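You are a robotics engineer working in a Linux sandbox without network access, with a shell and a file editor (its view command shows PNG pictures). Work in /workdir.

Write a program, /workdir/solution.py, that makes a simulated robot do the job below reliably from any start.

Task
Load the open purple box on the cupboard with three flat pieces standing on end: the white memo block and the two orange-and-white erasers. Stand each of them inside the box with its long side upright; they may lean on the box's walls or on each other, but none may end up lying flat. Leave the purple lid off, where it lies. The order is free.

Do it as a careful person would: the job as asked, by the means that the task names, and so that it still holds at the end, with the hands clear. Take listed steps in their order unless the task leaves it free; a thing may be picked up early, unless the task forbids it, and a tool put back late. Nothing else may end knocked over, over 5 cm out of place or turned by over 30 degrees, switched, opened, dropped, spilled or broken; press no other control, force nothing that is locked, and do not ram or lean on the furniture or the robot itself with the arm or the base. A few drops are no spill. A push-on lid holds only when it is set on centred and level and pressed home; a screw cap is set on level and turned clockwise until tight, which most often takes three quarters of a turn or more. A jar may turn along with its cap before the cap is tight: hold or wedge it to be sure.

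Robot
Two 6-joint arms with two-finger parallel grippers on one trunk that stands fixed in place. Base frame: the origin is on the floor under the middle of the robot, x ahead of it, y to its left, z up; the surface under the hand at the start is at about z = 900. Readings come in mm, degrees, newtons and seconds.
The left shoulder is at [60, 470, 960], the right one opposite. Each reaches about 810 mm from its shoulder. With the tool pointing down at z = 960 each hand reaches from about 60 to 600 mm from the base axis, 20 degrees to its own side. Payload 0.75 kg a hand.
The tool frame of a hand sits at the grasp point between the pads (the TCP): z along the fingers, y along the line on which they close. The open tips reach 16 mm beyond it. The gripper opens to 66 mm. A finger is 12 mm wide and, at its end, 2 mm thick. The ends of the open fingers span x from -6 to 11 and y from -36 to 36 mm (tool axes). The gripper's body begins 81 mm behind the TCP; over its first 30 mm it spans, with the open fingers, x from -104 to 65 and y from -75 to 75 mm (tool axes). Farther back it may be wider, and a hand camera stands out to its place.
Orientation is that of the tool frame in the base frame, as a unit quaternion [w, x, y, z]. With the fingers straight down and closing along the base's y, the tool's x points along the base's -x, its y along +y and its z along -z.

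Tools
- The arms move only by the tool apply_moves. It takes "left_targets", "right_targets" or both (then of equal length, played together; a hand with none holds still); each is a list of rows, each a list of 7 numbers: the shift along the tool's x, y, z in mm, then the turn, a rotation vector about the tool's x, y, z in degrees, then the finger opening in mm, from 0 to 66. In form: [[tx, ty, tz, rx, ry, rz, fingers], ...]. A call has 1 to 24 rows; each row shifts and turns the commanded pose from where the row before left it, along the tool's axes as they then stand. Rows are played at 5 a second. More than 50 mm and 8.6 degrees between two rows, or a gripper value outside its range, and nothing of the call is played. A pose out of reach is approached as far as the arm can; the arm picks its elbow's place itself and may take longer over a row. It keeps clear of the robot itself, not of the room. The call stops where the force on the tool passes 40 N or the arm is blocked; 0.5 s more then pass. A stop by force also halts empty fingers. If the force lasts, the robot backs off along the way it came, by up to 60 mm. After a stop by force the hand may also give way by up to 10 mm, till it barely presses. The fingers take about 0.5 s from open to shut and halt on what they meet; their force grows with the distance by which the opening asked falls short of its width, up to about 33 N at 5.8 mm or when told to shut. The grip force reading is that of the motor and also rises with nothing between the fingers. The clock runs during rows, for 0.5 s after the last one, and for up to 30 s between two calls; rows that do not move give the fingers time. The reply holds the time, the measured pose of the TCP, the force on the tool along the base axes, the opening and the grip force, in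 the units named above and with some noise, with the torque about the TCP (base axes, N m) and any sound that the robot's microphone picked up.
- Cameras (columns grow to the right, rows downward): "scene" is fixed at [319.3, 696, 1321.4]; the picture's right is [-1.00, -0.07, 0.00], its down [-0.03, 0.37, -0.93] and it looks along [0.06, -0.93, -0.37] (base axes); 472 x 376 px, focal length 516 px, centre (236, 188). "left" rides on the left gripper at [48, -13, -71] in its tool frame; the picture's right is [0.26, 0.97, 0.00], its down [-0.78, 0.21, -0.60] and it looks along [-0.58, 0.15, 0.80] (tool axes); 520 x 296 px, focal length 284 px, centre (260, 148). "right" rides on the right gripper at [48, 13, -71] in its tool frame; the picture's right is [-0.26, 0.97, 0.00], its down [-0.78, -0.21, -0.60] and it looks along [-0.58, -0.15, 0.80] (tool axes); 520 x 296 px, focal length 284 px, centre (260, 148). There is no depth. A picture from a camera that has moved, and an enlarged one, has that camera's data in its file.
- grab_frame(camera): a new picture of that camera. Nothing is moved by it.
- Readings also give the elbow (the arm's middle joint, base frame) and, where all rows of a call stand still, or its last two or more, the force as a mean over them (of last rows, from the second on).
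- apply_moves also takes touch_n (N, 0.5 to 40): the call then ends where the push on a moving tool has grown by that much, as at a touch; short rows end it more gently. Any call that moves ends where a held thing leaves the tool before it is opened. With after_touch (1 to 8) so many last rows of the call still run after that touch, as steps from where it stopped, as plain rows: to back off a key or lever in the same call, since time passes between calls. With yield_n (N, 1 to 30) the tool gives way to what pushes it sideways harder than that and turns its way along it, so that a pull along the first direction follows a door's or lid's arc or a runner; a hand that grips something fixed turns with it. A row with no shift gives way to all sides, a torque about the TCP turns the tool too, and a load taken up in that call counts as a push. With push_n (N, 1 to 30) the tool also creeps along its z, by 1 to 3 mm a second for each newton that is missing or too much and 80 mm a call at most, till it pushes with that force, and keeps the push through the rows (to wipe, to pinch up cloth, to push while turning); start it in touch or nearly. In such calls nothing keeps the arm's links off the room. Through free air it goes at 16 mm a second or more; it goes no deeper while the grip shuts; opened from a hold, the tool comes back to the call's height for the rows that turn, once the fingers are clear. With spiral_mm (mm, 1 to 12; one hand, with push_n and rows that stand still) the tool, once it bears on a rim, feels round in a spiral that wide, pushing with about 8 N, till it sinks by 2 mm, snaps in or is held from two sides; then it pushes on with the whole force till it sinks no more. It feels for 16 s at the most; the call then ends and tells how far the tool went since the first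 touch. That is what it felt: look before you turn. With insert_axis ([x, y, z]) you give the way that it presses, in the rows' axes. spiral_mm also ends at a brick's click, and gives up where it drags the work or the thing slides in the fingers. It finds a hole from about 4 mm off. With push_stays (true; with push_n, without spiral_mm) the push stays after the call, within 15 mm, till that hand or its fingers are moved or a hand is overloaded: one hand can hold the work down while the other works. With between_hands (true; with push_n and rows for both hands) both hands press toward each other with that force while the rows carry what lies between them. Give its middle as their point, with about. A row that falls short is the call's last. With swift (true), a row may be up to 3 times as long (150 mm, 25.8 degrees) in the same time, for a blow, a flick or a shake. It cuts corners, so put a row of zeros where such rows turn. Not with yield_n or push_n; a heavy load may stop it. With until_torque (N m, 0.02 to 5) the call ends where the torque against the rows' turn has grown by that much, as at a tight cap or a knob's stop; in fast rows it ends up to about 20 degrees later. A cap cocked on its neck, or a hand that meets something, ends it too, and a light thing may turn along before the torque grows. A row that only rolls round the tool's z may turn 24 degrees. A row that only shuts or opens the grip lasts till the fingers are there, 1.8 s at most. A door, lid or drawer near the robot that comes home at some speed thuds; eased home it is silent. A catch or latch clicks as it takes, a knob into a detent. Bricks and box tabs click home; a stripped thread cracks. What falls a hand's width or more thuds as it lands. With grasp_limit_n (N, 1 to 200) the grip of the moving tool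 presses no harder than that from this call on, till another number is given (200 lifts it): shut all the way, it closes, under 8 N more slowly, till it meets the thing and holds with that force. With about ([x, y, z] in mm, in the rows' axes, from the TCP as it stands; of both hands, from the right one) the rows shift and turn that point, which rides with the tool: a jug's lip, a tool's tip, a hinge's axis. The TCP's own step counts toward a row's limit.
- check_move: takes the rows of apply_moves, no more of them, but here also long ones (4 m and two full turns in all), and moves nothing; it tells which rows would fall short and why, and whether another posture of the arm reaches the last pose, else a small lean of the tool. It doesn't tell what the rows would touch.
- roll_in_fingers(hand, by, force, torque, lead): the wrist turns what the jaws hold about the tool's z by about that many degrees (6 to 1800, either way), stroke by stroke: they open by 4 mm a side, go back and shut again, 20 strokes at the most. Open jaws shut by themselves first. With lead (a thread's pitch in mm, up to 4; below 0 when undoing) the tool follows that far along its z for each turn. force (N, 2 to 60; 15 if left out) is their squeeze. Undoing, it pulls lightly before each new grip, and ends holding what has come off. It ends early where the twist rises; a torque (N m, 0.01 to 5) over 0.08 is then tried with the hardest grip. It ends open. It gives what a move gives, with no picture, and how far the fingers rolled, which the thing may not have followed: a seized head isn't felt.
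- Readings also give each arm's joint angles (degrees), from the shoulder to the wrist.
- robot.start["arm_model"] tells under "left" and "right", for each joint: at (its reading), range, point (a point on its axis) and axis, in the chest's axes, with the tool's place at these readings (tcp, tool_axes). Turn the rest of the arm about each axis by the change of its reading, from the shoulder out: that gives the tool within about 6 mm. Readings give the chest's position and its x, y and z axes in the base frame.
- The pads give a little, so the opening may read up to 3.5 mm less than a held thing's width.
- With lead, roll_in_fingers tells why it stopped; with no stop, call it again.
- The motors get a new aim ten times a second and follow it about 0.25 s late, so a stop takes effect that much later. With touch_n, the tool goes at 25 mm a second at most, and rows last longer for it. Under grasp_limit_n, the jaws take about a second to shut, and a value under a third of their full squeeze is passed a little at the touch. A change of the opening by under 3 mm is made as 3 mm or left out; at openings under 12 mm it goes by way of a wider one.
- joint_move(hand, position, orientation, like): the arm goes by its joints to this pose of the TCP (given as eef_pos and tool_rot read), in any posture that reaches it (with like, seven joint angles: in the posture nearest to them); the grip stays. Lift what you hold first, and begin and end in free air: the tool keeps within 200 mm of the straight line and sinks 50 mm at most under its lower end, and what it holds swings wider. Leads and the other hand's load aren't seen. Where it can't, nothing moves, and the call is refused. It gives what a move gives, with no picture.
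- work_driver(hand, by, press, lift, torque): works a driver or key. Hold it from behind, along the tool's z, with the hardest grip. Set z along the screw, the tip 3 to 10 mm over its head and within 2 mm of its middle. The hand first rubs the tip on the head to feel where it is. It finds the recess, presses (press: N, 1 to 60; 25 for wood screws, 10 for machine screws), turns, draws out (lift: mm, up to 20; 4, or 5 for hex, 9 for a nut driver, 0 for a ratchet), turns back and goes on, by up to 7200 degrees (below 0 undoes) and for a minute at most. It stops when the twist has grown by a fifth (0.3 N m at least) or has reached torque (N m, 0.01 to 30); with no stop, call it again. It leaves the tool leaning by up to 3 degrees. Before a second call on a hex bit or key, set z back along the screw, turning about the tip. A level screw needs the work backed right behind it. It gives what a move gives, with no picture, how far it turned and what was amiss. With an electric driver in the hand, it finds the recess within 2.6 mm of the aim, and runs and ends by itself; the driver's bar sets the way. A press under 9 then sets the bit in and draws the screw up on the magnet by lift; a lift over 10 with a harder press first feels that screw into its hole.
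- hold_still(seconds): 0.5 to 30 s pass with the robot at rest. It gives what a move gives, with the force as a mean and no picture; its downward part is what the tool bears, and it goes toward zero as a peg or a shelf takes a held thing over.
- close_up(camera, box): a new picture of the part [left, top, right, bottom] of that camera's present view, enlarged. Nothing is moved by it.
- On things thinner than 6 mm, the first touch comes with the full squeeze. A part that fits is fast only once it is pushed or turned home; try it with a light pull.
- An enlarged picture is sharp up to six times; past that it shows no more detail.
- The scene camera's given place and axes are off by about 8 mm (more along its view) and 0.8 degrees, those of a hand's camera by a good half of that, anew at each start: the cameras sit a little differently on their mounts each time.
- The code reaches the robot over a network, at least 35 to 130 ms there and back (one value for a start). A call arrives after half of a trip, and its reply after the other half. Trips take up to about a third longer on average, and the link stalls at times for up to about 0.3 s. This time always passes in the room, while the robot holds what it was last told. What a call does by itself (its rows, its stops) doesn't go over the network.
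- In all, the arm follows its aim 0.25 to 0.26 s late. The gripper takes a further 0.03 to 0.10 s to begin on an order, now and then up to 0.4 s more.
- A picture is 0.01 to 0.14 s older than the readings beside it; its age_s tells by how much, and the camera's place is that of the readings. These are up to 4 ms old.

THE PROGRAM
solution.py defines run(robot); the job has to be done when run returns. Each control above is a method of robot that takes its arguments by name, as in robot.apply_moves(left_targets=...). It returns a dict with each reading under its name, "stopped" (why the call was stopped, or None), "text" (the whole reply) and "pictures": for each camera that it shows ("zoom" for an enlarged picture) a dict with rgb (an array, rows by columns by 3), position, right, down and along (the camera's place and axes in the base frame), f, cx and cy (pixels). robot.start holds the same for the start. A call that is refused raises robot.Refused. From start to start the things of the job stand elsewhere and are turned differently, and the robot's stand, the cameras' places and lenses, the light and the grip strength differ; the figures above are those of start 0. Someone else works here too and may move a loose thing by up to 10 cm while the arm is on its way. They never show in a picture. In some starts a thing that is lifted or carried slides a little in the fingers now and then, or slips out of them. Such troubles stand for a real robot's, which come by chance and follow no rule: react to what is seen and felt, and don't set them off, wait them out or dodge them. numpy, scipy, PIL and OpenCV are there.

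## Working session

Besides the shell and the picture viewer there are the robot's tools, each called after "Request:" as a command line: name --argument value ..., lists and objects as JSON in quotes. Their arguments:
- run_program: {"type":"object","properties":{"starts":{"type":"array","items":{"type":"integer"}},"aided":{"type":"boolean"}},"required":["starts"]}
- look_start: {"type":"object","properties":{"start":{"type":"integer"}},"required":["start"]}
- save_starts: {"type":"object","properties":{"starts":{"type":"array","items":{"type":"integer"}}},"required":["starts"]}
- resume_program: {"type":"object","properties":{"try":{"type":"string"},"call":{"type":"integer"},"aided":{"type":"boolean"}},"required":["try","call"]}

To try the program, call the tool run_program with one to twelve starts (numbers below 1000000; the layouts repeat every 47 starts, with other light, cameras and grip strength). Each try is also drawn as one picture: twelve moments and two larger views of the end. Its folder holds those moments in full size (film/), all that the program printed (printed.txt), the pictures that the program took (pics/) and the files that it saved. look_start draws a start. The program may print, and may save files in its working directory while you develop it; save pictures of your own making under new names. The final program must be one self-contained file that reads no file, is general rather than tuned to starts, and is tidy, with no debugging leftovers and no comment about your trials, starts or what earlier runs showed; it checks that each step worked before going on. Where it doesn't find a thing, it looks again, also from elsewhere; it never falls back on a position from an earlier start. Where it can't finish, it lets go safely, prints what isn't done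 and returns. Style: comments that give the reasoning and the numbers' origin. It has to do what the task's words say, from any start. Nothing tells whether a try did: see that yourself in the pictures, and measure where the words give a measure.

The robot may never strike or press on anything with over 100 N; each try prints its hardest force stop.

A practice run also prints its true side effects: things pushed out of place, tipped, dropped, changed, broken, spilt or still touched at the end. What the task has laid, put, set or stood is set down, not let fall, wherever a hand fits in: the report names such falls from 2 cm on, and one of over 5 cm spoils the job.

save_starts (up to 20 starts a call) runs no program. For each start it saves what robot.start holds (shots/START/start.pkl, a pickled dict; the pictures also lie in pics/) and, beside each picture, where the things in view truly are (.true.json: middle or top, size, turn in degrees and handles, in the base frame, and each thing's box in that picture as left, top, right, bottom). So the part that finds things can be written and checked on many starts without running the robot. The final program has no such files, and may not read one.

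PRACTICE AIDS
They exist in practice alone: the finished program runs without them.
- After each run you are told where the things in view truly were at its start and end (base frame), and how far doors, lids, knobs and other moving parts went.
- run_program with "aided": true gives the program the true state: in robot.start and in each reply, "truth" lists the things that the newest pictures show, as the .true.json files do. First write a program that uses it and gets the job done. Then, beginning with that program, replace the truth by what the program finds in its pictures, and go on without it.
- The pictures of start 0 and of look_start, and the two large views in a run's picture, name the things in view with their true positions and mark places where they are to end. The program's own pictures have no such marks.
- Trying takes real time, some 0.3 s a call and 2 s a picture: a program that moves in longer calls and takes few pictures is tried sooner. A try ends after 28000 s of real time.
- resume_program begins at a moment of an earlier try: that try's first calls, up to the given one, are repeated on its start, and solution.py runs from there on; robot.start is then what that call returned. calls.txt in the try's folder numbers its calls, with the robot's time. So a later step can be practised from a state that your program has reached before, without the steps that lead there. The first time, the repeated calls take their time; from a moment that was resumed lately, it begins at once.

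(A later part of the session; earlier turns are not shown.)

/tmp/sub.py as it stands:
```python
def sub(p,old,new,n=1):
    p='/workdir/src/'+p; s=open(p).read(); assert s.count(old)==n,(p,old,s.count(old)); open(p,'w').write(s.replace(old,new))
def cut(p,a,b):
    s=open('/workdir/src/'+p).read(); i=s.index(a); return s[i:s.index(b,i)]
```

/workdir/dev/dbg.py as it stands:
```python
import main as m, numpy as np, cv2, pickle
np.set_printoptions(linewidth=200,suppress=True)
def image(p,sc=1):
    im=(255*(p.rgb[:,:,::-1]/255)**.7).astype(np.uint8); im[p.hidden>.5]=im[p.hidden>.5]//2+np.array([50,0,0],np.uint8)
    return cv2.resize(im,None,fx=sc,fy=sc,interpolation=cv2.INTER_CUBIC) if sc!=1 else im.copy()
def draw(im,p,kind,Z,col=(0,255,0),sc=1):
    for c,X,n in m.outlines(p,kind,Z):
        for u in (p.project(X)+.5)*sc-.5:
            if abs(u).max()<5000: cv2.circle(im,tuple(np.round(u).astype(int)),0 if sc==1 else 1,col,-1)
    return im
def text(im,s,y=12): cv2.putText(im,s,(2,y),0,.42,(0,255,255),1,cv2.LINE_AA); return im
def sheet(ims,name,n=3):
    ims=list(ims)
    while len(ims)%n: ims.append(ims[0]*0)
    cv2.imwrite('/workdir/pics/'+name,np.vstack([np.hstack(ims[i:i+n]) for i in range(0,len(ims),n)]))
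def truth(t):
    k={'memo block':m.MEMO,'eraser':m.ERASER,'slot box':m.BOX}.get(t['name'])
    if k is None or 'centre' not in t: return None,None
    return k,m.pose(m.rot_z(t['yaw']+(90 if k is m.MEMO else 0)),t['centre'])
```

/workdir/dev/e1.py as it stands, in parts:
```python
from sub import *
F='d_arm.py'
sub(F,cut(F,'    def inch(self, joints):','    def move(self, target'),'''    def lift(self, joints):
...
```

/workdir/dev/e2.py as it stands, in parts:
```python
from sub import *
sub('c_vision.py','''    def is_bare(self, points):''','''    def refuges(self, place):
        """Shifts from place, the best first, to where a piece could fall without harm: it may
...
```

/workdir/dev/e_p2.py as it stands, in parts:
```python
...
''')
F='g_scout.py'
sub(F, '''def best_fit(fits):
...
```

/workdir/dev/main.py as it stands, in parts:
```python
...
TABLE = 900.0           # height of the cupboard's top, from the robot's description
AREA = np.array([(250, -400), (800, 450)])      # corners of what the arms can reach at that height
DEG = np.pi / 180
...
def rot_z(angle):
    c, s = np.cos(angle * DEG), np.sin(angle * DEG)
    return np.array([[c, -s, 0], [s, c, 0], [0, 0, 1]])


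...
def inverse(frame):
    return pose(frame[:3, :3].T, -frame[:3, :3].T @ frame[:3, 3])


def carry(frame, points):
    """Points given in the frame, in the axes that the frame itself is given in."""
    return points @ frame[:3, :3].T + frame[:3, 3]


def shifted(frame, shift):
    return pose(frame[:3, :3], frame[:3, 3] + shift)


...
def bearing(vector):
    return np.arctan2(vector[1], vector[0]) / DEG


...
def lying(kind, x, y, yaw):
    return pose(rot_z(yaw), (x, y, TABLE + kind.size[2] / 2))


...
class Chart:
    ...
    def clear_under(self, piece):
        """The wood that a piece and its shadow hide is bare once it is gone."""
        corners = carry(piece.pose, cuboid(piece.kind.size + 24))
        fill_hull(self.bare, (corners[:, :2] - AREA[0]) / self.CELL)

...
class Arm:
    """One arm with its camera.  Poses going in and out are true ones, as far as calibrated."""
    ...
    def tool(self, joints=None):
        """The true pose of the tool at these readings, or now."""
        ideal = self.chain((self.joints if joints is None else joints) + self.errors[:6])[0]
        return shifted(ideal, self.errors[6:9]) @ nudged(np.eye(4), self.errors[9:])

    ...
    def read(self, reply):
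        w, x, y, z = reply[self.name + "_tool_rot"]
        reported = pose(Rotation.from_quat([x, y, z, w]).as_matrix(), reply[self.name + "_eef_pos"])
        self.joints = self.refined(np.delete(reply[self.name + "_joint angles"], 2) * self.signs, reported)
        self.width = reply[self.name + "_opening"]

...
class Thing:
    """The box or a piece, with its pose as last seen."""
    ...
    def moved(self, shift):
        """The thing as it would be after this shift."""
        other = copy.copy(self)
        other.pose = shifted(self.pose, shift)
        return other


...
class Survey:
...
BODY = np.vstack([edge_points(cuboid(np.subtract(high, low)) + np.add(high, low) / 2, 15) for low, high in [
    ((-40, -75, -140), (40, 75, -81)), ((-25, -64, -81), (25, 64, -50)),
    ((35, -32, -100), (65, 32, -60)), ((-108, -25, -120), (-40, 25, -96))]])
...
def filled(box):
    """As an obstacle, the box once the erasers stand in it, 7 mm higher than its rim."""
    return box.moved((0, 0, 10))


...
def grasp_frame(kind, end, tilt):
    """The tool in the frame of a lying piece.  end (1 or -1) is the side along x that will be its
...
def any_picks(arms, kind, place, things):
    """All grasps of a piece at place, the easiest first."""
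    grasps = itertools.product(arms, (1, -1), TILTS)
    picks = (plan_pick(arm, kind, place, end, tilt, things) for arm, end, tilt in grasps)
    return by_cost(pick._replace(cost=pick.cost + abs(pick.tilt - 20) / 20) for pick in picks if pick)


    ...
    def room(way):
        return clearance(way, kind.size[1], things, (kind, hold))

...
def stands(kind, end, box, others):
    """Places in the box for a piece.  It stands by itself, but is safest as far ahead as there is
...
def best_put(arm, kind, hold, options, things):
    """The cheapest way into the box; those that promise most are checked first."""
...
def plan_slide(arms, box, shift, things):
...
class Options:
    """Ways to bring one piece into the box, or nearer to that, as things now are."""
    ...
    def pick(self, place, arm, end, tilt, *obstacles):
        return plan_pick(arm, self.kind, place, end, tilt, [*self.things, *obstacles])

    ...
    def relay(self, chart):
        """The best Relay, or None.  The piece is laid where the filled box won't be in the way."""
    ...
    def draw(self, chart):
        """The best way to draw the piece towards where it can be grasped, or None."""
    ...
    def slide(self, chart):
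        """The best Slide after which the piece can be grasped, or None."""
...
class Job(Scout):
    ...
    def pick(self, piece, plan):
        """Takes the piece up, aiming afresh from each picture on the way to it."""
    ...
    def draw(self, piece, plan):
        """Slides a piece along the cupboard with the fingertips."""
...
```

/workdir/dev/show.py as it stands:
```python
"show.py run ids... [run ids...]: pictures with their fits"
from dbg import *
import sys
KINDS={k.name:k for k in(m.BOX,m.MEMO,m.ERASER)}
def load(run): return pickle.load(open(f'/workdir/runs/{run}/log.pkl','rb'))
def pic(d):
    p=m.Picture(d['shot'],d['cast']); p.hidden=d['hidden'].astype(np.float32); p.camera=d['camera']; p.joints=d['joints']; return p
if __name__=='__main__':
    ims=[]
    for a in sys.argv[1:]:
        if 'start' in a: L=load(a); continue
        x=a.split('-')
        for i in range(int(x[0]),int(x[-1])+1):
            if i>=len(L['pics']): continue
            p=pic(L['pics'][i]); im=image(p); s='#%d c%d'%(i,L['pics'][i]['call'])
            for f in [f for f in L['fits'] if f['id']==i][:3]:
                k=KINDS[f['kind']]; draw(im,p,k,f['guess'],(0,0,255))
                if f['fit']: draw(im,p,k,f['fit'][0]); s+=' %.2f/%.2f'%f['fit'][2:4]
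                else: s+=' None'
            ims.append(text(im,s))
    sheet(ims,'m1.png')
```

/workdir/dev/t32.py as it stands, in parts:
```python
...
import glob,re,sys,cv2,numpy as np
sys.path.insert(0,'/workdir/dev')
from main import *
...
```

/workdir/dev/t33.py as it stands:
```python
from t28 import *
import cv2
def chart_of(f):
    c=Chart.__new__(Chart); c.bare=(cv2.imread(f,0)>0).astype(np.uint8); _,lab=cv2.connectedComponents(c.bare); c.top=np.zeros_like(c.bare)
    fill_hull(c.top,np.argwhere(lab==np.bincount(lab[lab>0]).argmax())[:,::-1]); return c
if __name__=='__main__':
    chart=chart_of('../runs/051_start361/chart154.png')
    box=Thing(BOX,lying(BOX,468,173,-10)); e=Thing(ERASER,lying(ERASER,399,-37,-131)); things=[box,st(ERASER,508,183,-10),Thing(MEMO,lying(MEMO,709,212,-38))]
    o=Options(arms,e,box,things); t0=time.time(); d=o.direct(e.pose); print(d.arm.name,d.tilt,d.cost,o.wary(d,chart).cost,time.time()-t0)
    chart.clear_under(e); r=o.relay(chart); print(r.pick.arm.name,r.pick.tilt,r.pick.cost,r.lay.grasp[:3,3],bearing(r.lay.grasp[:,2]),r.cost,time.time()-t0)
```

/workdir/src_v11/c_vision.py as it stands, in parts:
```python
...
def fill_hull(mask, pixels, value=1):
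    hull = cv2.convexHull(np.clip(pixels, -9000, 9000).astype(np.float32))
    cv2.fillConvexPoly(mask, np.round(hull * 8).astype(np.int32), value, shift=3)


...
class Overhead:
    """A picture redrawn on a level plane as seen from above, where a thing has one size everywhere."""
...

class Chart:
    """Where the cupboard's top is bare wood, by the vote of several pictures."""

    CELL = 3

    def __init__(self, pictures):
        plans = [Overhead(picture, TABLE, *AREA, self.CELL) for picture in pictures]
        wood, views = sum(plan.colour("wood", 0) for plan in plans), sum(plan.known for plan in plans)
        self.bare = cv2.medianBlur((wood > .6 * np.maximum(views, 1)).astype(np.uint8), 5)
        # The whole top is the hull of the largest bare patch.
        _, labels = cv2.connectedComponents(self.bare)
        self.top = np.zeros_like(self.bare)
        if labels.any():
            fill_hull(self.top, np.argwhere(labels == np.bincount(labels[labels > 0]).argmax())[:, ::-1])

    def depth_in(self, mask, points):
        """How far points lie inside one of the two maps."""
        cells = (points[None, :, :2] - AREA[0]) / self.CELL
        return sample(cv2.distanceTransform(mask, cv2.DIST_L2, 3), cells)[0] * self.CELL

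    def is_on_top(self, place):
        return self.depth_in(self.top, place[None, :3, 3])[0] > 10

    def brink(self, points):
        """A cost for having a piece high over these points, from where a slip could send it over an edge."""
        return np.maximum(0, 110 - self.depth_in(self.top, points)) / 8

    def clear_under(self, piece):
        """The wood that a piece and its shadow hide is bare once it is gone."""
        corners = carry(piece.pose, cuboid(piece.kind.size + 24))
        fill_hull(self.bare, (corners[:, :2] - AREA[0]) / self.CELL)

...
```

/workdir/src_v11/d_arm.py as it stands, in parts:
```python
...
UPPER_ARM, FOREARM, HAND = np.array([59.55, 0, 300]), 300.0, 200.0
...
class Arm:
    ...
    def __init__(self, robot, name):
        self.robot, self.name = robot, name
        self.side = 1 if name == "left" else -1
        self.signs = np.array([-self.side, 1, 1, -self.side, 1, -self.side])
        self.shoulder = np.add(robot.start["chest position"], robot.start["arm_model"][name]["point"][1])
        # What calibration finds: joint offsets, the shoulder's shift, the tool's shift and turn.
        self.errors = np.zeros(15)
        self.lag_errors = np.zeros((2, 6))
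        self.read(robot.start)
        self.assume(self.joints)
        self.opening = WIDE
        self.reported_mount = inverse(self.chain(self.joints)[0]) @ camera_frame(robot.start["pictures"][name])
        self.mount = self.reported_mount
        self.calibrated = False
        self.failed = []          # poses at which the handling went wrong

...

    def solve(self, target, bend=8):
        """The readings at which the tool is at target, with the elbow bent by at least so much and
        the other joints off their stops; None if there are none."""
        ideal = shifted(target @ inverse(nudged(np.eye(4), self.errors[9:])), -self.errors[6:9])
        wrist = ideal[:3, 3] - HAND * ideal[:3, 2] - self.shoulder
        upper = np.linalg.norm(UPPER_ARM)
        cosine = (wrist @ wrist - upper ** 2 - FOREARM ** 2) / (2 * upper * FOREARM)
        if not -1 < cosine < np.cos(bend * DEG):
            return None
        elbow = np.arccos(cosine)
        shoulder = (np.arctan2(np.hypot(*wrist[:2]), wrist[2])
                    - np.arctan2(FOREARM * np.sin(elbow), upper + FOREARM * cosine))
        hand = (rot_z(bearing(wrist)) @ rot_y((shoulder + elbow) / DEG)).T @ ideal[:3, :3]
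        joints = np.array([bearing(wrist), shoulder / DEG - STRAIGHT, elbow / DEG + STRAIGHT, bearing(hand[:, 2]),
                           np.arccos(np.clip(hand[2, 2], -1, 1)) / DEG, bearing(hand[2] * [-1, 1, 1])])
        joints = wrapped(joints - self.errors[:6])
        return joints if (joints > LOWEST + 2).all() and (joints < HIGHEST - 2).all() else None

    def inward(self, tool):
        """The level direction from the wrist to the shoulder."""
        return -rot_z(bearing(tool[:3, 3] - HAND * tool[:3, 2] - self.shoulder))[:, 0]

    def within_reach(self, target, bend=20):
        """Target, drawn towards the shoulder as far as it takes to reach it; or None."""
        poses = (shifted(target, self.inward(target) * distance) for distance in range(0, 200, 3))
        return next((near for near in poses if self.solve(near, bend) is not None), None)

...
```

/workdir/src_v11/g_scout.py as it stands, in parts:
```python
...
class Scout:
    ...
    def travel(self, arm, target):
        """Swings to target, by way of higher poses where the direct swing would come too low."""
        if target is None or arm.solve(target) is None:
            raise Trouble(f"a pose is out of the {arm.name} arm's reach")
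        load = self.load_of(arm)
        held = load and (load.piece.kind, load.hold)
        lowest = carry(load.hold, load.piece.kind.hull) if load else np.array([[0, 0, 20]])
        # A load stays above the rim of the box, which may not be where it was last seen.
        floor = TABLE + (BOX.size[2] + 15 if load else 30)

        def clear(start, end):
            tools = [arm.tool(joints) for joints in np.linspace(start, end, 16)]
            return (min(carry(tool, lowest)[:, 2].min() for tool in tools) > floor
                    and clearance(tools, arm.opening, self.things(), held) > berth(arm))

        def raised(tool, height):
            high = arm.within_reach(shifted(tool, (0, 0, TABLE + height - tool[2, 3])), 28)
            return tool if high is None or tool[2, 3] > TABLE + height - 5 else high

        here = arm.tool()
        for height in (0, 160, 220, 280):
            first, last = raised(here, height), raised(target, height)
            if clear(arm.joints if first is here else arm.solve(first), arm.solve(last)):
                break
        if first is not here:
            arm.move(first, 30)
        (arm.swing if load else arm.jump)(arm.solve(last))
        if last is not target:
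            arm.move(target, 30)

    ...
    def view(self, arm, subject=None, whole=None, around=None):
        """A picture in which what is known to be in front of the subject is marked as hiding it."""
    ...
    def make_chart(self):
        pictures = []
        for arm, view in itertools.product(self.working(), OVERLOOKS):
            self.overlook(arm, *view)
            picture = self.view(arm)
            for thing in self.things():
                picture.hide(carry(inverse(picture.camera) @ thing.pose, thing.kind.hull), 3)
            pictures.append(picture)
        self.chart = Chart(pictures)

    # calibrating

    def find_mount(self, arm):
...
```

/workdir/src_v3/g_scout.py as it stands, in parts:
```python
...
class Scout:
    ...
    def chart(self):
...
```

View /workdir/pics/wide.png

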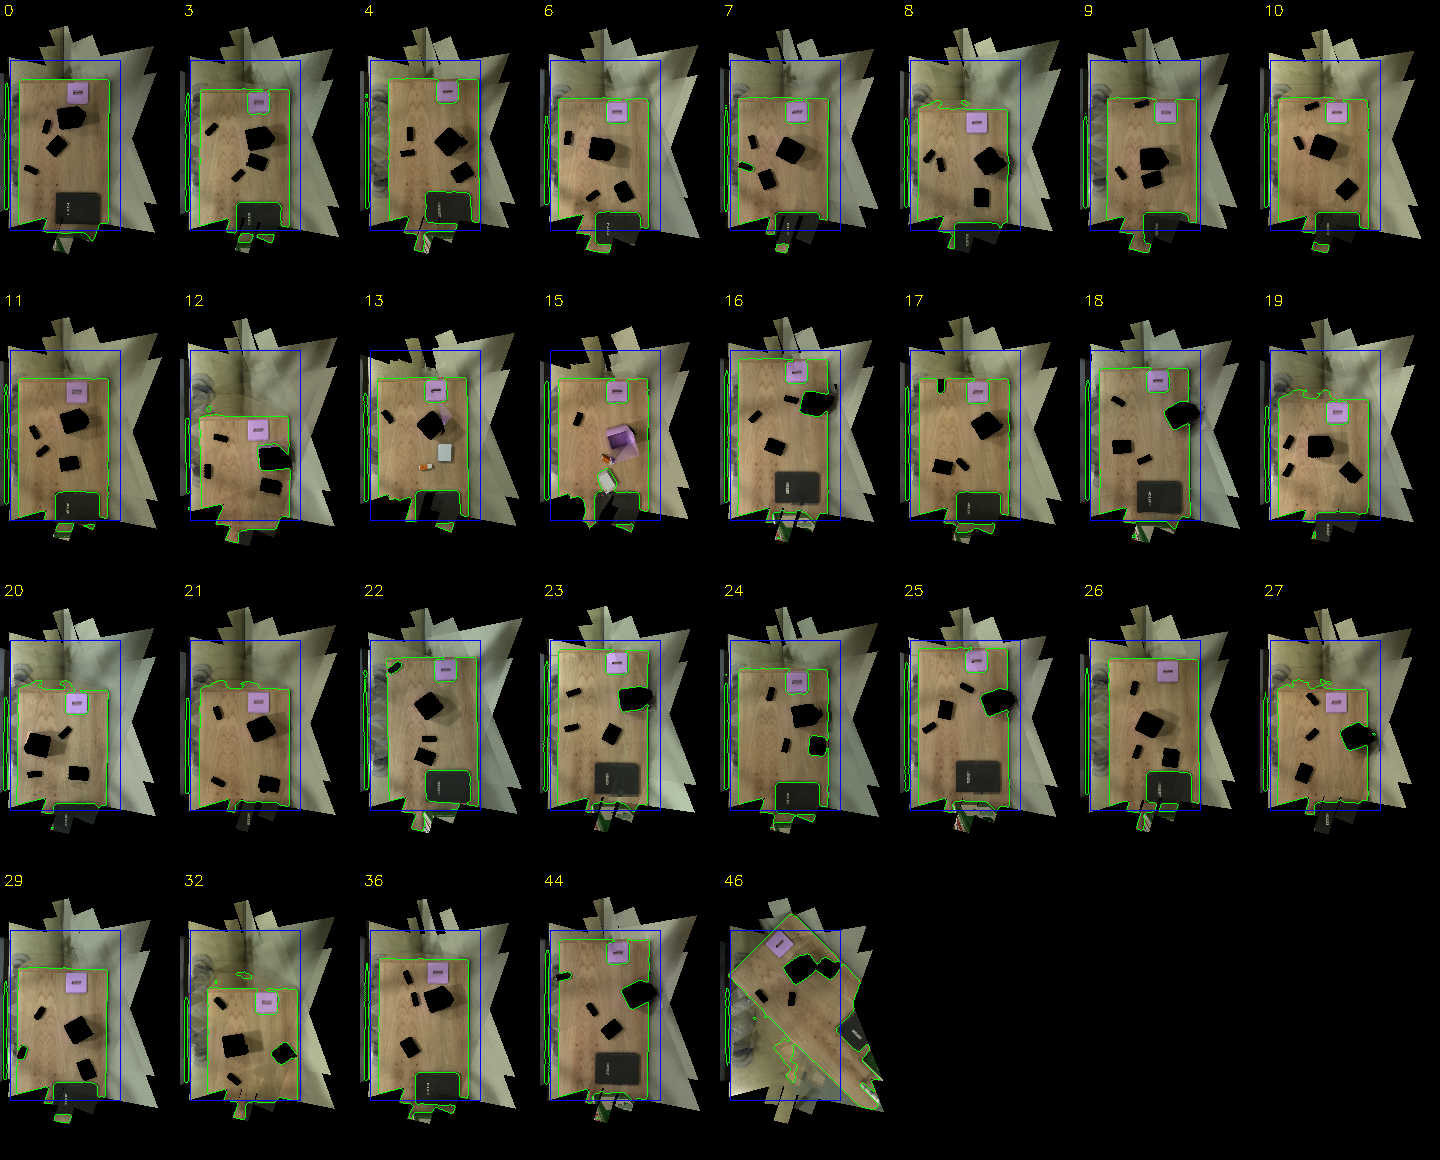

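```bash
cd /workdir; python3 - <<'E'
import sys; sys.path.insert(0,'/workdir/dev')
from sub import *
f='c_vision.py'
sub(f,'''        plans = [Overhead(picture, TABLE, *AREA, self.CELL) for picture in pictures]
''','''        plans = [Overhead(picture, TABLE, AREA[0], AREA[1] + (100, 0), self.CELL) for picture in pictures]
''')
sub(f,'''            fill_hull(self.top, np.argwhere(labels == np.bincount(labels[labels > 0]).argmax())[:, ::-1])
''','''            fill_hull(self.top, np.argwhere(labels == np.bincount(labels[labels > 0]).argmax())[:, ::-1])
        self.wall = self.far_edge(views > 0)

    def far_edge(self, seen):
        """The cupboard stands against a wall, at the longest edge of its top that faces away from the
        robot.  Returns that edge's outward direction and its distance from the origin; or None."""
        rim = cv2.dilate(self.top, np.ones((3, 3), np.uint8)) > self.top
        points = np.argwhere(rim & (cv2.erode(seen.astype(np.uint8), np.ones((7, 7), np.uint8)) > 0))
        points = points[:, ::-1] * self.CELL + AREA[0]
        best, wall = 25, None
        for angle in np.arange(-60, 60.1, .5) if len(points) else []:
            outward = rot_z(angle)[:, 0]
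            depths = points @ outward[:2]
            on_edge = depths[depths > depths.max() - 2 * self.CELL]
            if len(on_edge) > best:
                best, wall = len(on_edge), (outward, on_edge.mean())
        return wall
''')
E
./build.sh; cd dev; cat > t42.py <<'E'
from show import *
import glob,os,sys,re,types
for f in sorted(glob.glob('/tmp/wall/*.pkl'),key=lambda f:(int(f[:-4].split('start')[1])%47,f)):
    run=os.path.basename(f)[:-4]; n=int(run.split('start')[1])%47
    D=pickle.load(open(f,'rb')); c=m.Chart([pic(p) for p in D['pics']])
    if c.wall is None: print(n,run,'NO WALL'); continue
    nrm,d=c.wall; robot=types.SimpleNamespace(start=D['start']); txt=open(f'/workdir/runs/{run}/log.txt').read(); out=[]
    for name in('left','right'):
        a=m.Arm(robot,name); e=re.findall(r'calibrated %s \[([^\]]*)\]'%name,txt)
        if e: a.errors=np.array(e[0].split(),float)
        last=None; H=[];W=[]
        for call,nm,j0,c0,cs,j1,_ in D['sends']:
            if nm!=name: continue
            k=np.argmin(np.abs(cs-j1).sum(1))
            path=list(np.linspace(last,j0,10)) if last is not None else []
            path+=list(cs[:k+1:2]+(j0-c0))+[j1]; last=j1
            for q in path:
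                T=a.tool(q); H.append((d-(m.carry(T,m.BODY)@nrm).max(),call)); W.append((d-(T[:3,3]-200*T[:3,2])@nrm,call))
        out.append('%s body %.0f@%d wrist %.0f@%d'%(name[0],*min(H),*min(W)))
    print(n,run,'wall %.1f %.0f'%(m.bearing(nrm),d),' | '.join(out),flush=True)
E
time python3 t42.py
```

```text
0 040_start141 wall 0.5 747 l body 142@81 wrist 245@81 | r body 116@186 wrist 199@189
0 041_start141 wall 0.0 747 l body 141@82 wrist 245@86 | r body 61@793 wrist 148@793
0 042_start235 wall 0.5 747 l body 155@338 wrist 257@82 | r body 116@181 wrist 202@179
0 044_start282 wall 0.0 745 l body 144@84 wrist 248@84 | r body 125@456 wrist 221@449
0 052_start329 wall 0.5 747 l body 146@441 wrist 259@90 | r body 129@41 wrist 219@42
3 042_start238 wall 0.5 750 l body 71@316 wrist 181@315 | r body 123@182 wrist 219@158
3 051_start332 wall 0.0 750 l body 93@287 wrist 200@287 | r body 103@183 wrist 223@159
4 042_start239 wall -1.0 797 l body 83@224 wrist 222@224 | r body 198@338 wrist 322@69
4 044_start286 wall -0.5 796 l body 80@226 wrist 219@226 | r body 156@83 wrist 293@83
4 051_start333 wall -0.5 797 l body 82@228 wrist 221@228 | r body 154@83 wrist 291@83
6 040_start147 wall 0.0 747 l body 172@44 wrist 269@48 | r body 186@82 wrist 295@82
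6 041_start147 wall -0.5 744 l body 42@438 wrist 184@438 | r body 148@659 wrist 223@659
6 042_start241 wall -0.5 746 l body 40@318 wrist 175@316 | r body 149@503 wrist 231@501
6 044_start288 wall -0.5 744 l body 42@337 wrist 182@337 | r body 159@443 wrist 235@443
6 051_start335 wall -0.5 744 l body 44@293 wrist 186@293 | r body 146@406 wrist 228@404
7 042_start242 wall 0.0 744 l body 117@306 wrist 211@306 | r body 147@74 wrist 262@74
7 044_start289 wall 0.5 743 l body 108@342 wrist 208@333 | r body 113@363 wrist 195@363
8 042_start243 wall 0.5 746 l body 45@239 wrist 144@253 | r body 101@325 wrist 222@325
8 044_start290 wall 0.5 747 l body 56@184 wrist 145@243 | r body 94@328 wrist 217@328
9 042_start244 wall -0.5 786 l body 145@168 wrist 221@162 | r body 193@101 wrist 286@101
9 044_start291 wall 0.0 786 l body 133@170 wrist 222@164 | r body 194@101 wrist 267@312
10 040_start151 wall -0.5 745 l body 84@500 wrist 198@622 | r body 145@250 wrist 224@241
10 042_start245 wall -0.5 741 l body 91@353 wrist 210@350 | r body 141@470 wrist 218@470
10 044_start292 wall -0.5 741 l body 86@259 wrist 204@261 | r body 168@84 wrist 279@84
10 052_start339 wall 0.0 744 l body 90@275 wrist 213@269 | r body 146@365 wrist 224@365
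11 044_start293 wall 0.0 742 l body 109@90 wrist 205@90 | r body 95@207 wrist 201@207
12 042_start247 wall -1.0 751 l body 77@379 wrist 204@379 | r body 93@393 wrist 211@393
12 044_start294 wall -1.0 748 l body 72@339 wrist 199@339 | r body 93@353 wrist 211@353
13 042_start248 wall -1.0 740 l body 54@278 wrist 135@272 | r body 109@361 wrist 197@361
15 042_start250 wall -0.5 743 l body 75@240 wrist 142@240 | r body 80@323 wrist 168@323
16 043_start251 wall 1.5 754 l body 176@84 wrist 258@80 | r body 55@357 wrist 169@357
16 052_start345 wall 0.5 746 l body 170@87 wrist 254@83 | r body 39@313 wrist 153@313
17 040_start158 wall -0.5 747 l body 142@75 wrist 246@79 | r body 72@191 wrist 166@191
17 041_start158 wall -0.5 748 l body 89@350 wrist 190@210 | r body 70@402 wrist 166@402
17 043_start252 wall 0.0 748 l body 122@226 wrist 193@226 | r body 88@29 wrist 214@29
18 043_start253 wall -1.0 750 l body 147@78 wrist 234@248 | r body 38@363 wrist 177@161
18 044_start300 wall -0.5 749 l body 136@86 wrist 234@66 | r body 22@277 wrist 158@277
18 051_start347 wall -0.5 749 l body 86@556 wrist 235@67 | r body 21@512 wrist 129@512
19 043_start254 wall 0.0 745 l body 29@285 wrist 156@285 | r body 156@389 wrist 231@389
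20 043_start255 wall 1.0 741 l body 87@257 wrist 192@257 | r body 225@429 wrist 298@421
20 051_start349 wall 1.0 741 l body 112@311 wrist 182@311 | r body 222@452 wrist 292@452
20 054_start631 wall 1.0 741 l body 117@234 wrist 190@234 | r body 276@98 wrist 375@98
21 043_start256 wall -0.5 750 l body 115@301 wrist 238@301 | r body 77@315 wrist 164@315
22 043_start257 wall -1.0 787 l body 159@375 wrist 239@375 | r body 145@197 wrist 207@197
22 052_start351 wall -1.0 788 l body 178@91 wrist 283@91 | r body 167@398 wrist 229@166
23 043_start258 wall 0.5 742 l body 131@294 wrist 230@322 | r body 42@386 wrist 153@386
23 052_start352 wall 0.5 745 l body 95@401 wrist 231@293 | r body 45@357 wrist 154@357
24 040_start165 wall -0.5 741 l body 84@70 wrist 202@70 | r body 65@215 wrist 161@215
24 041_start165 wall 0.0 742 l body 24@428 wrist 118@430 | r body 58@622 wrist 162@660
24 043_start259 wall 0.0 744 l body 45@304 wrist 140@325 | r body 69@416 wrist 166@416
24 051_start353 wall -0.5 741 l body 25@391 wrist 127@444 | r body 33@496 wrist 143@496
25 043_start260 wall -0.5 745 l body 99@594 wrist 241@594 | r body 11@504 wrist 131@504
25 044_start307 wall -0.5 744 l body 155@93 wrist 249@236 | r body 27@368 wrist 136@368
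25 051_start354 wall -1.0 744 l body 178@234 wrist 249@234 | r body 6@335 wrist 127@335
26 043_start261 wall -0.5 796 l body 89@264 wrist 175@264 | r body 175@216 wrist 243@216
27 040_start168 wall -0.5 740 l body 31@304 wrist 139@304 | r body 70@339 wrist 195@339
27 043_start262 wall -0.5 740 l body 49@387 wrist 181@387 | r body 63@402 wrist 188@402
29 051_start29 wall 1.0 738 l body 13@277 wrist 157@277 | r body 128@101 wrist 255@101
32 051_start361 wall -0.5 788 l body 58@439 wrist 180@214 | r body 279@108 wrist 358@108
32 052_start361 wall 0.0 789 l body 60@336 wrist 191@336 | r body 281@108 wrist 361@108
32 052_start408 wall -0.5 790 l body 69@396 wrist 168@179 | r body 274@96 wrist 353@96
36 052_start365 wall 0.0 745 l body 136@330 wrist 289@329 | r body 76@260 wrist 177@260
44 051_start44 wall 1.0 746 l body 82@491 wrist 218@376 | r body 16@406 wrist 137@445
46 047_start328 wall -46.0 745 l body 361@79 wrist 518@79 | r body -13@437 wrist 77@437
46 047_start375 wall -44.5 750 l body 364@71 wrist 515@71 | r body 15@437 wrist 108@431
46 047_start46 wall -45.5 746 l body 328@769 wrist 491@763 | r body 18@437 wrist 108@437
46 050_start375 wall -45.5 748 l body 347@520 wrist 510@520 | r body -22@439 wrist 52@258
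46 050_start422 wall -45.5 748 l body 372@73 wrist 523@73 | r body -17@260 wrist 53@260
46 050_start46 wall -46.0 745 l body 355@79 wrist 512@79 | r body -20@256 wrist 50@256
46 052_start469 wall -46.0 747 l body 367@79 wrist 524@79 | r body -26@594 wrist 34@594
46 053_start46 wall -46.0 744 l body 300@296 wrist 449@296 | r body -43@529 wrist 50@504
46 053_start469 wall -46.0 744 l body 337@618 wrist 498@618 | r body 20@234 wrist 111@234
46 053_start516 wall -45.0 750 l body 366@81 wrist 521@73 | r body 23@228 wrist 115@228
46 053_start563 wall -44.5 752 l body 340@545 wrist 502@545 | r body 22@293 wrist 114@293
46 053_start610 wall -46.0 746 l body 364@79 wrist 522@79 | r body -18@710 wrist 56@705
46 054_start657 wall -46.0 746 l body 302@343 wrist 452@343 | r body -2@572 wrist 66@572
46 054_start704 wall -46.0 746 l body 360@75 wrist 518@75 | r body -39@501 wrist 52@253
46 054_start751 wall -44.5 750 l body 298@270 wrist 448@270 | r body -29@773 wrist 23@773
real	1m1.421s
user	0m58.859s
sys	0m2.280s
```

```bash
cd /workdir/dev; cat > t43.py <<'E'
from show import *
import glob,os,sys,re,types
run=sys.argv[1]; calls=[int(x) for x in sys.argv[2:]]
D=pickle.load(open(f'/tmp/wall/{run}.pkl','rb')); c=m.Chart([pic(p) for p in D['pics']]); nrm,d=m.rot_z(-45)[:,0],748
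txt=open(f'/workdir/runs/{run}/log.txt').read()
a=m.Arm(types.SimpleNamespace(start=D['start']),'right'); a.errors=np.array(re.findall(r'calibrated right \[([^\]]*)\]',txt)[0].split(),float)
def info(q):
    T=a.tool(q); B=m.carry(T,m.BODY)@nrm; return 'q%s body %.0f at %s wrist %.0f'%(np.round(q),d-B.max(),m.BODY[B.argmax()],d-(T[:3,3]-200*T[:3,2])@nrm)
for mm in re.finditer(r'\[(\d+) \d+\] STOP(.*?)right_joint angles: \[([^\]]*)\]',txt,re.S):
    q=np.delete(np.array(mm.group(3).split(','),float),2)*a.signs; print('STOP',mm.group(1),info(q))
for call,nm,j0,c0,cs,j1,_ in D['sends']:
    if nm=='right' and call in calls:
        print(call)
        for q in list(cs[::3]+(j0-c0))+[j1]: print('   ',info(q))
E
python3 t43.py 054_start751 773; python3 t43.py 054_start704 501; python3 t43.py 053_start46 529
```

```text
STOP 322 q[28. 53. 35. -1. 59.  1.] body 108 at [-40. -75. -81.] wrist 209
STOP 329 q[28. 52. 33. -1. 62.  0.] body 107 at [-40. -75. -81.] wrist 209
STOP 645 q[ 7. 31. 55. 38. 79. -1.] body -3 at [-108.  -25. -120.] wrist 64
STOP 666 q[  5.  30.  57.  27.  79. -58.] body -17 at [  40.  -75. -140.] wrist 52
STOP 668 q[  5.  30.  60.  27.  75. -60.] body -17 at [  40.  -75. -140.] wrist 54
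STOP 770 q[ 1. 30. 59. 55. 79. 92.] body -29 at [ -40.   75. -140.] wrist 22
STOP 817 q[ 1. 30. 60. 54. 78. 93.] body -28 at [ -40.   75. -140.] wrist 25
STOP 864 q[ 1. 29. 61. 54. 78. 93.] body -28 at [ -40.   75. -140.] wrist 25
STOP 913 q[ 1. 30. 59. 54. 79. 94.] body -29 at [ -40.   75. -140.] wrist 24
STOP 962 q[ 1. 30. 60. 53. 78. 92.] body -29 at [ -40.   75. -140.] wrist 25
STOP 1010 q[ 1. 30. 60. 53. 78. 94.] body -28 at [ -40.   75. -140.] wrist 25
STOP 1059 q[ 1. 30. 61. 54. 78. 92.] body -29 at [ -40.   75. -140.] wrist 25
773
    q[ 1. 28. 59. 55. 79. 92.] body -24 at [ -40.   75. -140.] wrist 29
    q[ 4. 25. 63. 51. 76. 77.] body 0 at [-108.   25. -120.] wrist 56
    q[ 6. 22. 68. 48. 74. 62.] body 9 at [-108.   25. -120.] wrist 81
    q[ 9. 19. 72. 44. 71. 48.] body 28 at [-108.   25. -120.] wrist 106
    q[12. 16. 76. 40. 69. 33.] body 50 at [-108.  -25. -120.] wrist 130
    q[14. 13. 80. 37. 67. 19.] body 73 at [-108.  -25. -120.] wrist 155
    q[17. 10. 84. 33. 64.  4.] body 106 at [-108.  -25. -120.] wrist 179
    q[ 19.   7.  88.  30.  62. -11.] body 133 at [ -40.  -75. -140.] wrist 203
    q[ 22.   4.  92.  26.  59. -25.] body 157 at [ -40.  -75. -140.] wrist 226
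    q[ 25.   1.  96.  22.  57. -40.] body 177 at [  40.  -75. -140.] wrist 247
    q[ 26.   2.  97.  21.  56. -44.] body 180 at [  40.  -75. -140.] wrist 253
501
    q[  7.  30.  56.  27.  73. -55.] body -7 at [  40.  -75. -140.] wrist 67
    q[  6.  28.  59.  30.  71. -41.] body -5 at [ -40.  -75. -140.] wrist 66
    q[  6.  26.  61.  32.  70. -26.] body -12 at [ -40.  -75. -140.] wrist 64
    q[  5.  25.  64.  34.  69. -11.] body -14 at [-108.  -25. -120.] wrist 62
    q[ 4. 23. 67. 36. 68.  4.] body -31 at [-108.  -25. -120.] wrist 60
    q[ 3. 22. 69. 39. 66. 19.] body -38 at [-108.  -25. -120.] wrist 59
    q[ 2. 20. 72. 41. 65. 34.] body -37 at [-108.   25. -120.] wrist 59
    q[ 1. 19. 74. 43. 64. 48.] body -39 at [-108.   25. -120.] wrist 59
    q[ 0. 18. 77. 45. 63. 63.] body -30 at [-108.   25. -120.] wrist 59
    q[-0. 16. 80. 48. 61. 78.] body -16 at [ -40.   75. -140.] wrist 59
    q[-1. 15. 82. 50. 60. 93.] body -15 at [ -40.   75. -140.] wrist 60
    q[ -1.  16.  83.  51.  60. 102.] body -13 at [ -40.   75. -140.] wrist 57
STOP 253 q[  5.  29.  62.  31.  71. -62.] body -18 at [  40.  -75. -140.] wrist 53
529
    q[  7.  30.  54.  25.  76. -55.] body -11 at [  40.  -75. -140.] wrist 63
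    q[  6.  28.  58.  28.  74. -40.] body -9 at [ -40.  -75. -140.] wrist 61
    q[  5.  27.  61.  31.  73. -25.] body -16 at [ -40.  -75. -140.] wrist 58
    q[  4.  25.  64.  33.  71. -11.] body -17 at [-108.  -25. -120.] wrist 56
    q[ 3. 24. 66. 36. 70.  4.] body -34 at [-108.  -25. -120.] wrist 55
    q[ 2. 22. 69. 39. 68. 18.] body -41 at [-108.  -25. -120.] wrist 54
    q[ 1. 21. 72. 42. 67. 33.] body -39 at [-108.   25. -120.] wrist 53
    q[ 0. 19. 75. 45. 65. 47.] body -41 at [-108.   25. -120.] wrist 53
    q[-0. 18. 78. 48. 64. 62.] body -32 at [-108.   25. -120.] wrist 54
    q[-1. 16. 81. 51. 62. 77.] body -19 at [ -40.   75. -140.] wrist 54
    q[-2. 15. 84. 54. 61. 91.] body -17 at [ -40.   75. -140.] wrist 56
    q[ -2.  16.  85.  56.  60. 101.] body -13 at [ -40.   75. -140.] wrist 54
```

```bash
cd /workdir; python3 - <<'E'
import sys; sys.path.insert(0,'/workdir/dev')
from sub import *
f='c_vision.py'
sub(f,cut(f,'    def far_edge(self, seen):','    def depth_in'),'''    def far_edge(self, seen):
        """The cupboard stands against a wall, with the longest edge of its top that faces away from
        the robot.  At least 25 cells of it must be in view."""
        rim = cv2.dilate(self.top, np.ones((3, 3), np.uint8)) > self.top
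        cells = np.argwhere(rim & (cv2.erode(seen.astype(np.uint8), np.ones((7, 7), np.uint8)) > 0))
        points, longest, wall = cells[:, ::-1] * self.CELL + AREA[0], 25, NO_WALL
        for angle in np.arange(-60, 60.1, .5) if len(points) else []:
            depths = points @ rot_z(angle)[:2, 0]
            edge = depths[depths > depths.max() - 2 * self.CELL]
            if len(edge) > longest:
                longest, wall = len(edge), Wall(rot_z(angle)[:, 0], edge.mean())
        return wall

''')
sub(f,'''class Chart:
''','''# An upright plane, by the level direction in which it lies from the origin, and its distance.
Wall = namedtuple("Wall", "direction distance")
NO_WALL = Wall(np.array([1, 0, 0]), np.inf)


class Chart:
''')
f='d_arm.py'
sub(f,'''        self.calibrated = False
''','''        self.calibrated, self.wall = False, NO_WALL
''')
sub(f,'''    def solve(self, target, bend=8):
        """The readings at which the tool is at target, with the elbow bent by at least so much and
        the other joints off their stops; None if there are none."""
''','''    def off_wall(self, tool):
        """How far hand and wrist are short of the wall; the wrist's housing is some 40 mm in radius."""
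        towards = self.wall.direction @ tool[:3]
        return self.wall.distance - towards[3] - max((BODY @ towards[:3]).max(), 40 - HAND * towards[2])

    def solve(self, target, bend=8):
        """The readings at which the tool is at target, with the elbow bent by at least so many degrees,
        half as many mm left to the wall and the other joints off their stops; None if there are none."""
''')
sub(f,'''        if not -1 < cosine < np.cos(bend * DEG):
''','''        if not -1 < cosine < np.cos(bend * DEG) or self.off_wall(target) < bend / 2:
''')
f='g_scout.py'
sub(f,'''        """Swings to target, by way of higher poses where the direct swing would come too low."""''',
'''        """Swings to target, by way of higher or nearer poses where the direct swing has no room."""''')
sub(f,'''            return (min(carry(tool, lowest)[:, 2].min() for tool in tools) > floor
''','''            return (min(carry(tool, lowest)[:, 2].min() for tool in tools) > floor
                    and min(map(arm.off_wall, tools)) > 8
''')
sub(f,cut(f,'        def raised(tool, height):','            if clear(arm.joints'),'''        def drawn_off(tool, back, height):
            shift = back * arm.inward(tool) + (0, 0, max(0, TABLE + height - tool[2, 3]))
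            off = arm.within_reach(shifted(tool, shift), 28)
            return tool if off is None or np.linalg.norm(shift) < 5 else off

        here = arm.tool()
        for detour in itertools.product((0, 40, 80), (0, 160, 220, 280)):
            first, last = drawn_off(here, *detour), drawn_off(target, *detour)
''')
sub(f,'''        self.chart = Chart(pictures)
''','''        self.chart = Chart(pictures)
        for arm in self.arms:
            arm.wall = self.chart.wall
''')
E
./build.sh; cd dev; cat t20.py; cat > t44.py <<'E'
"calibration phase: least distance to the wall"
from show import *
import glob,os,sys,re,types
for f in sorted(glob.glob('/tmp/wall/*.pkl')):
    run=os.path.basename(f)[:-4]; n=int(run.split('start')[1])%47
    if n not in (46,25,18): continue
    D=pickle.load(open(f,'rb')); c=m.Chart([pic(p) for p in D['pics']]); first=D['pics'][-1]['call']
    robot=types.SimpleNamespace(start=D['start']); txt=open(f'/workdir/runs/{run}/log.txt').read(); out=[]
    for name in('right',):
        a=m.Arm(robot,name); e=re.findall(r'calibrated %s \[([^\]]*)\]'%name,txt); a.wall=c.wall
        a.errors=np.array(e[0].split(),float); last=None; H=[]
        for call,nm,j0,c0,cs,j1,_ in D['sends']:
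            if nm!=name or call>first: continue
            path=list(np.linspace(last,j0,10)) if last is not None else []
            path+=list(cs[::2]+(j0-c0))+[j1]; last=j1
            H+=[(a.off_wall(a.tool(q)),call) for q in path]
        print(n,run,'%.0f@%d'%min(H))
E
python3 t44.py
```

```text
"why puts fail"
from dbg import *
import types,collections,itertools
from main import *
START=pickle.load(open('../shots/0/start.pkl','rb'))
arms=[Arm(types.SimpleNamespace(start=START),n) for n in('left','right')]
def st(kind,x,y,h): t=Thing(kind,shifted(upright(kind,1,h,0),(x,y,904))); t.standing=True; return t
def why(arm,kind,hold,stand,things,margin=1):
    down, bend = stand.place @ inverse(hold), 5 + 7 * margin
    if arm.solve(down,bend) is None: return 'down'
    forward = rot_z(stand.heading)[:, 0]; rise = np.array([0, 0, BOX.size[2] - BOX_FLOOR + 13])
    off = arm.within_reach(shifted(down, (0, 0, 22)), bend); ready = arm.within_reach(shifted(down, rise + (0, 0, 20) - 75 * forward))
    for setback in (12, 24, 36, 48):
        entry = shifted(down, rise - setback * forward); way = way_through(ready, entry, down)
        if any(arm.solve(tool, bend) is None for tool in way): continue
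        lim=1+1.5*margin
        if clearance([down], release_for(kind), things[:1])<lim: return 'hand-box at down'
        if clearance([down], release_for(kind), things)<lim: return 'hand-piece at down'
        if clearance(way_through(down, off, entry), release_for(kind), things)<lim: return 'leaving'
        if clearance(way, kind.size[1], things[:1], (kind, hold))<lim: return 'way box sb%d'%setback
        if clearance(way, kind.size[1], things, (kind, hold))<lim: return 'way piece sb%d'%setback
        return 'OK'
    return 'way reach'
if __name__=='__main__':
  for name,box,others in [('253',Thing(BOX,lying(BOX,684.4,-71.8,60.5)),[st(ERASER,658.8,-81.5,23)]),('260',Thing(BOX,lying(BOX,668.4,-92.9,158.7)),[st(ERASER,692.1,-92.4,42)]),('253e',Thing(BOX,lying(BOX,684.4,-71.8,60.5)),[])]:
    S=stands(ERASER,1,box,others); print(name,len(S))
    for tilt in range(15,55,5):
        hold=inverse(grasp_frame(ERASER,1,tilt)); b=best_put(arms[1],ERASER,hold,S,[box]+others)
        print(' ',tilt,b and ('%.1f'%b.cost,np.round((b.stand.place-box.pose)[:2,3]),round(b.stand.heading)),dict(collections.Counter(why(arms[1],ERASER,hold,s,[box]+others) for s in S)))
18 043_start253 70@36
25 043_start260 58@26
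18 044_start300 71@36
25 044_start307 52@26
46 047_start328 47@45
46 047_start375 53@42
46 047_start46 52@40
46 050_start375 54@42
46 050_start422 52@42
46 050_start46 53@40
18 051_start347 75@36
25 051_start354 56@26
46 052_start469 50@42
46 053_start46 52@40
46 053_start469 47@42
46 053_start516 58@41
46 053_start563 62@40
46 053_start610 52@45
46 054_start657 59@40
46 054_start704 54@40
46 054_start751 53@40
```

```bash
cd /workdir/dev; cat > t45.py <<'E'
from t33 import *
for a in arms: a.wall=Wall(rot_z(-45)[:,0],746)
for f in('052_start469/chart129','050_start422/chart131'):
    f=sorted(glob.glob('../runs/'+f.split('/')[0]+'/chart???.png'))[0]; print(f)
    chart=chart_of(f)
    memo=Thing(MEMO,lying(MEMO,733,-210,35)); box=Thing(BOX,lying(BOX,587.6,-201.5,55))
    e=[Thing(ERASER,lying(ERASER,555,-57,94)),Thing(ERASER,lying(ERASER,406,-71,50))]
    t0=time.time(); o=Options(arms,memo,box,[box]+e); chart.clear_under(memo); home=filled(box)
    print(len(any_picks(arms,MEMO,memo.pose,[])),len(any_picks(arms,MEMO,memo.pose,[home])),o.relay(chart),o.draw(chart),time.time()-t0)
    p=o.slide(chart); print(p and (p.shift.round(),p.cost),time.time()-t0)
    b=box.moved(p.shift); t0=time.time()
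    r=Options(arms,memo,box,[b]+e).relay(chart); print(r and (r.pick.tilt,r.pick.cost,r.lay.grasp[:3,3],bearing(r.lay.grasp[:,2]),r.cost),time.time()-t0)
    q=plan_slide(arms,b,-p.shift,[b]+e); print(q.cost)
# puts near the wall, with and without it
for name,box,w in [('25',Thing(BOX,lying(BOX,668.4,-92.9,158.7)),744),('18',Thing(BOX,lying(BOX,684.4,-71.8,60.5)),749)]:
  for wall in (NO_WALL,Wall(rot_z(0)[:,0],w)):
    for a in arms: a.wall=wall
    for kind,others in((ERASER,[]),(MEMO,[])):
        S=stands(kind,1,box,others); out=[]
        for arm in arms:
          for tilt in(25,30,35,40,45):
            b=best_put(arm,kind,inverse(grasp_frame(kind,1,tilt)),S,[box]+others); out.append('%.1f'%b.cost if b else '-')
        print(name,wall.distance,kind.name,out)
E
python3 t45.py
```

```text
../runs/052_start469/chart129.png
5 0 None None 2.399212598800659
(array([-94.,  34.,   0.]), np.float64(-4.93897464279305)) 3.8535075187683105
(np.float64(37.5), np.float64(1.1649036405254662), array([583.54577649,  -2.19772919, 919.61163016]), np.float64(40.0), np.float64(2.6064114463267876)) 13.7836172580719
0.0
../runs/050_start422/chart131.png
5 0 None None 2.9153308868408203
(array([-94.,  34.,   0.]), np.float64(-4.93897464279305)) 4.652505874633789
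(np.float64(37.5), np.float64(1.1649036405254662), array([523.54577649,  27.80227081, 919.61163016]), np.float64(40.0), np.float64(0.6391063472308889)) 16.069700717926025
0.0
25 inf eraser ['-', '-', '-', '-', '-', '-', '3.0', '2.5', '2.7', '3.0']
25 inf memo block ['-', '-', '-', '-', '-', '-1.3', '-0.8', '0.3', '1.7', '2.7']
25 744 eraser ['-', '-', '-', '-', '-', '-', '3.0', '2.5', '2.7', '3.0']
25 744 memo block ['-', '-', '-', '-', '-', '-1.3', '-0.8', '0.3', '1.7', '2.7']
18 inf eraser ['-', '-', '-', '-', '-', '-', '5.3', '4.1', '5.1', '8.9']
18 inf memo block ['-', '-', '-', '-', '-', '-0.1', '1.1', '2.0', '3.0', '5.1']
18 749 eraser ['-', '-', '-', '-', '-', '-', '5.3', '4.1', '5.1', '8.9']
18 749 memo block ['-', '-', '-', '-', '-', '-0.1', '1.1', '2.0', '3.0', '5.1']
```

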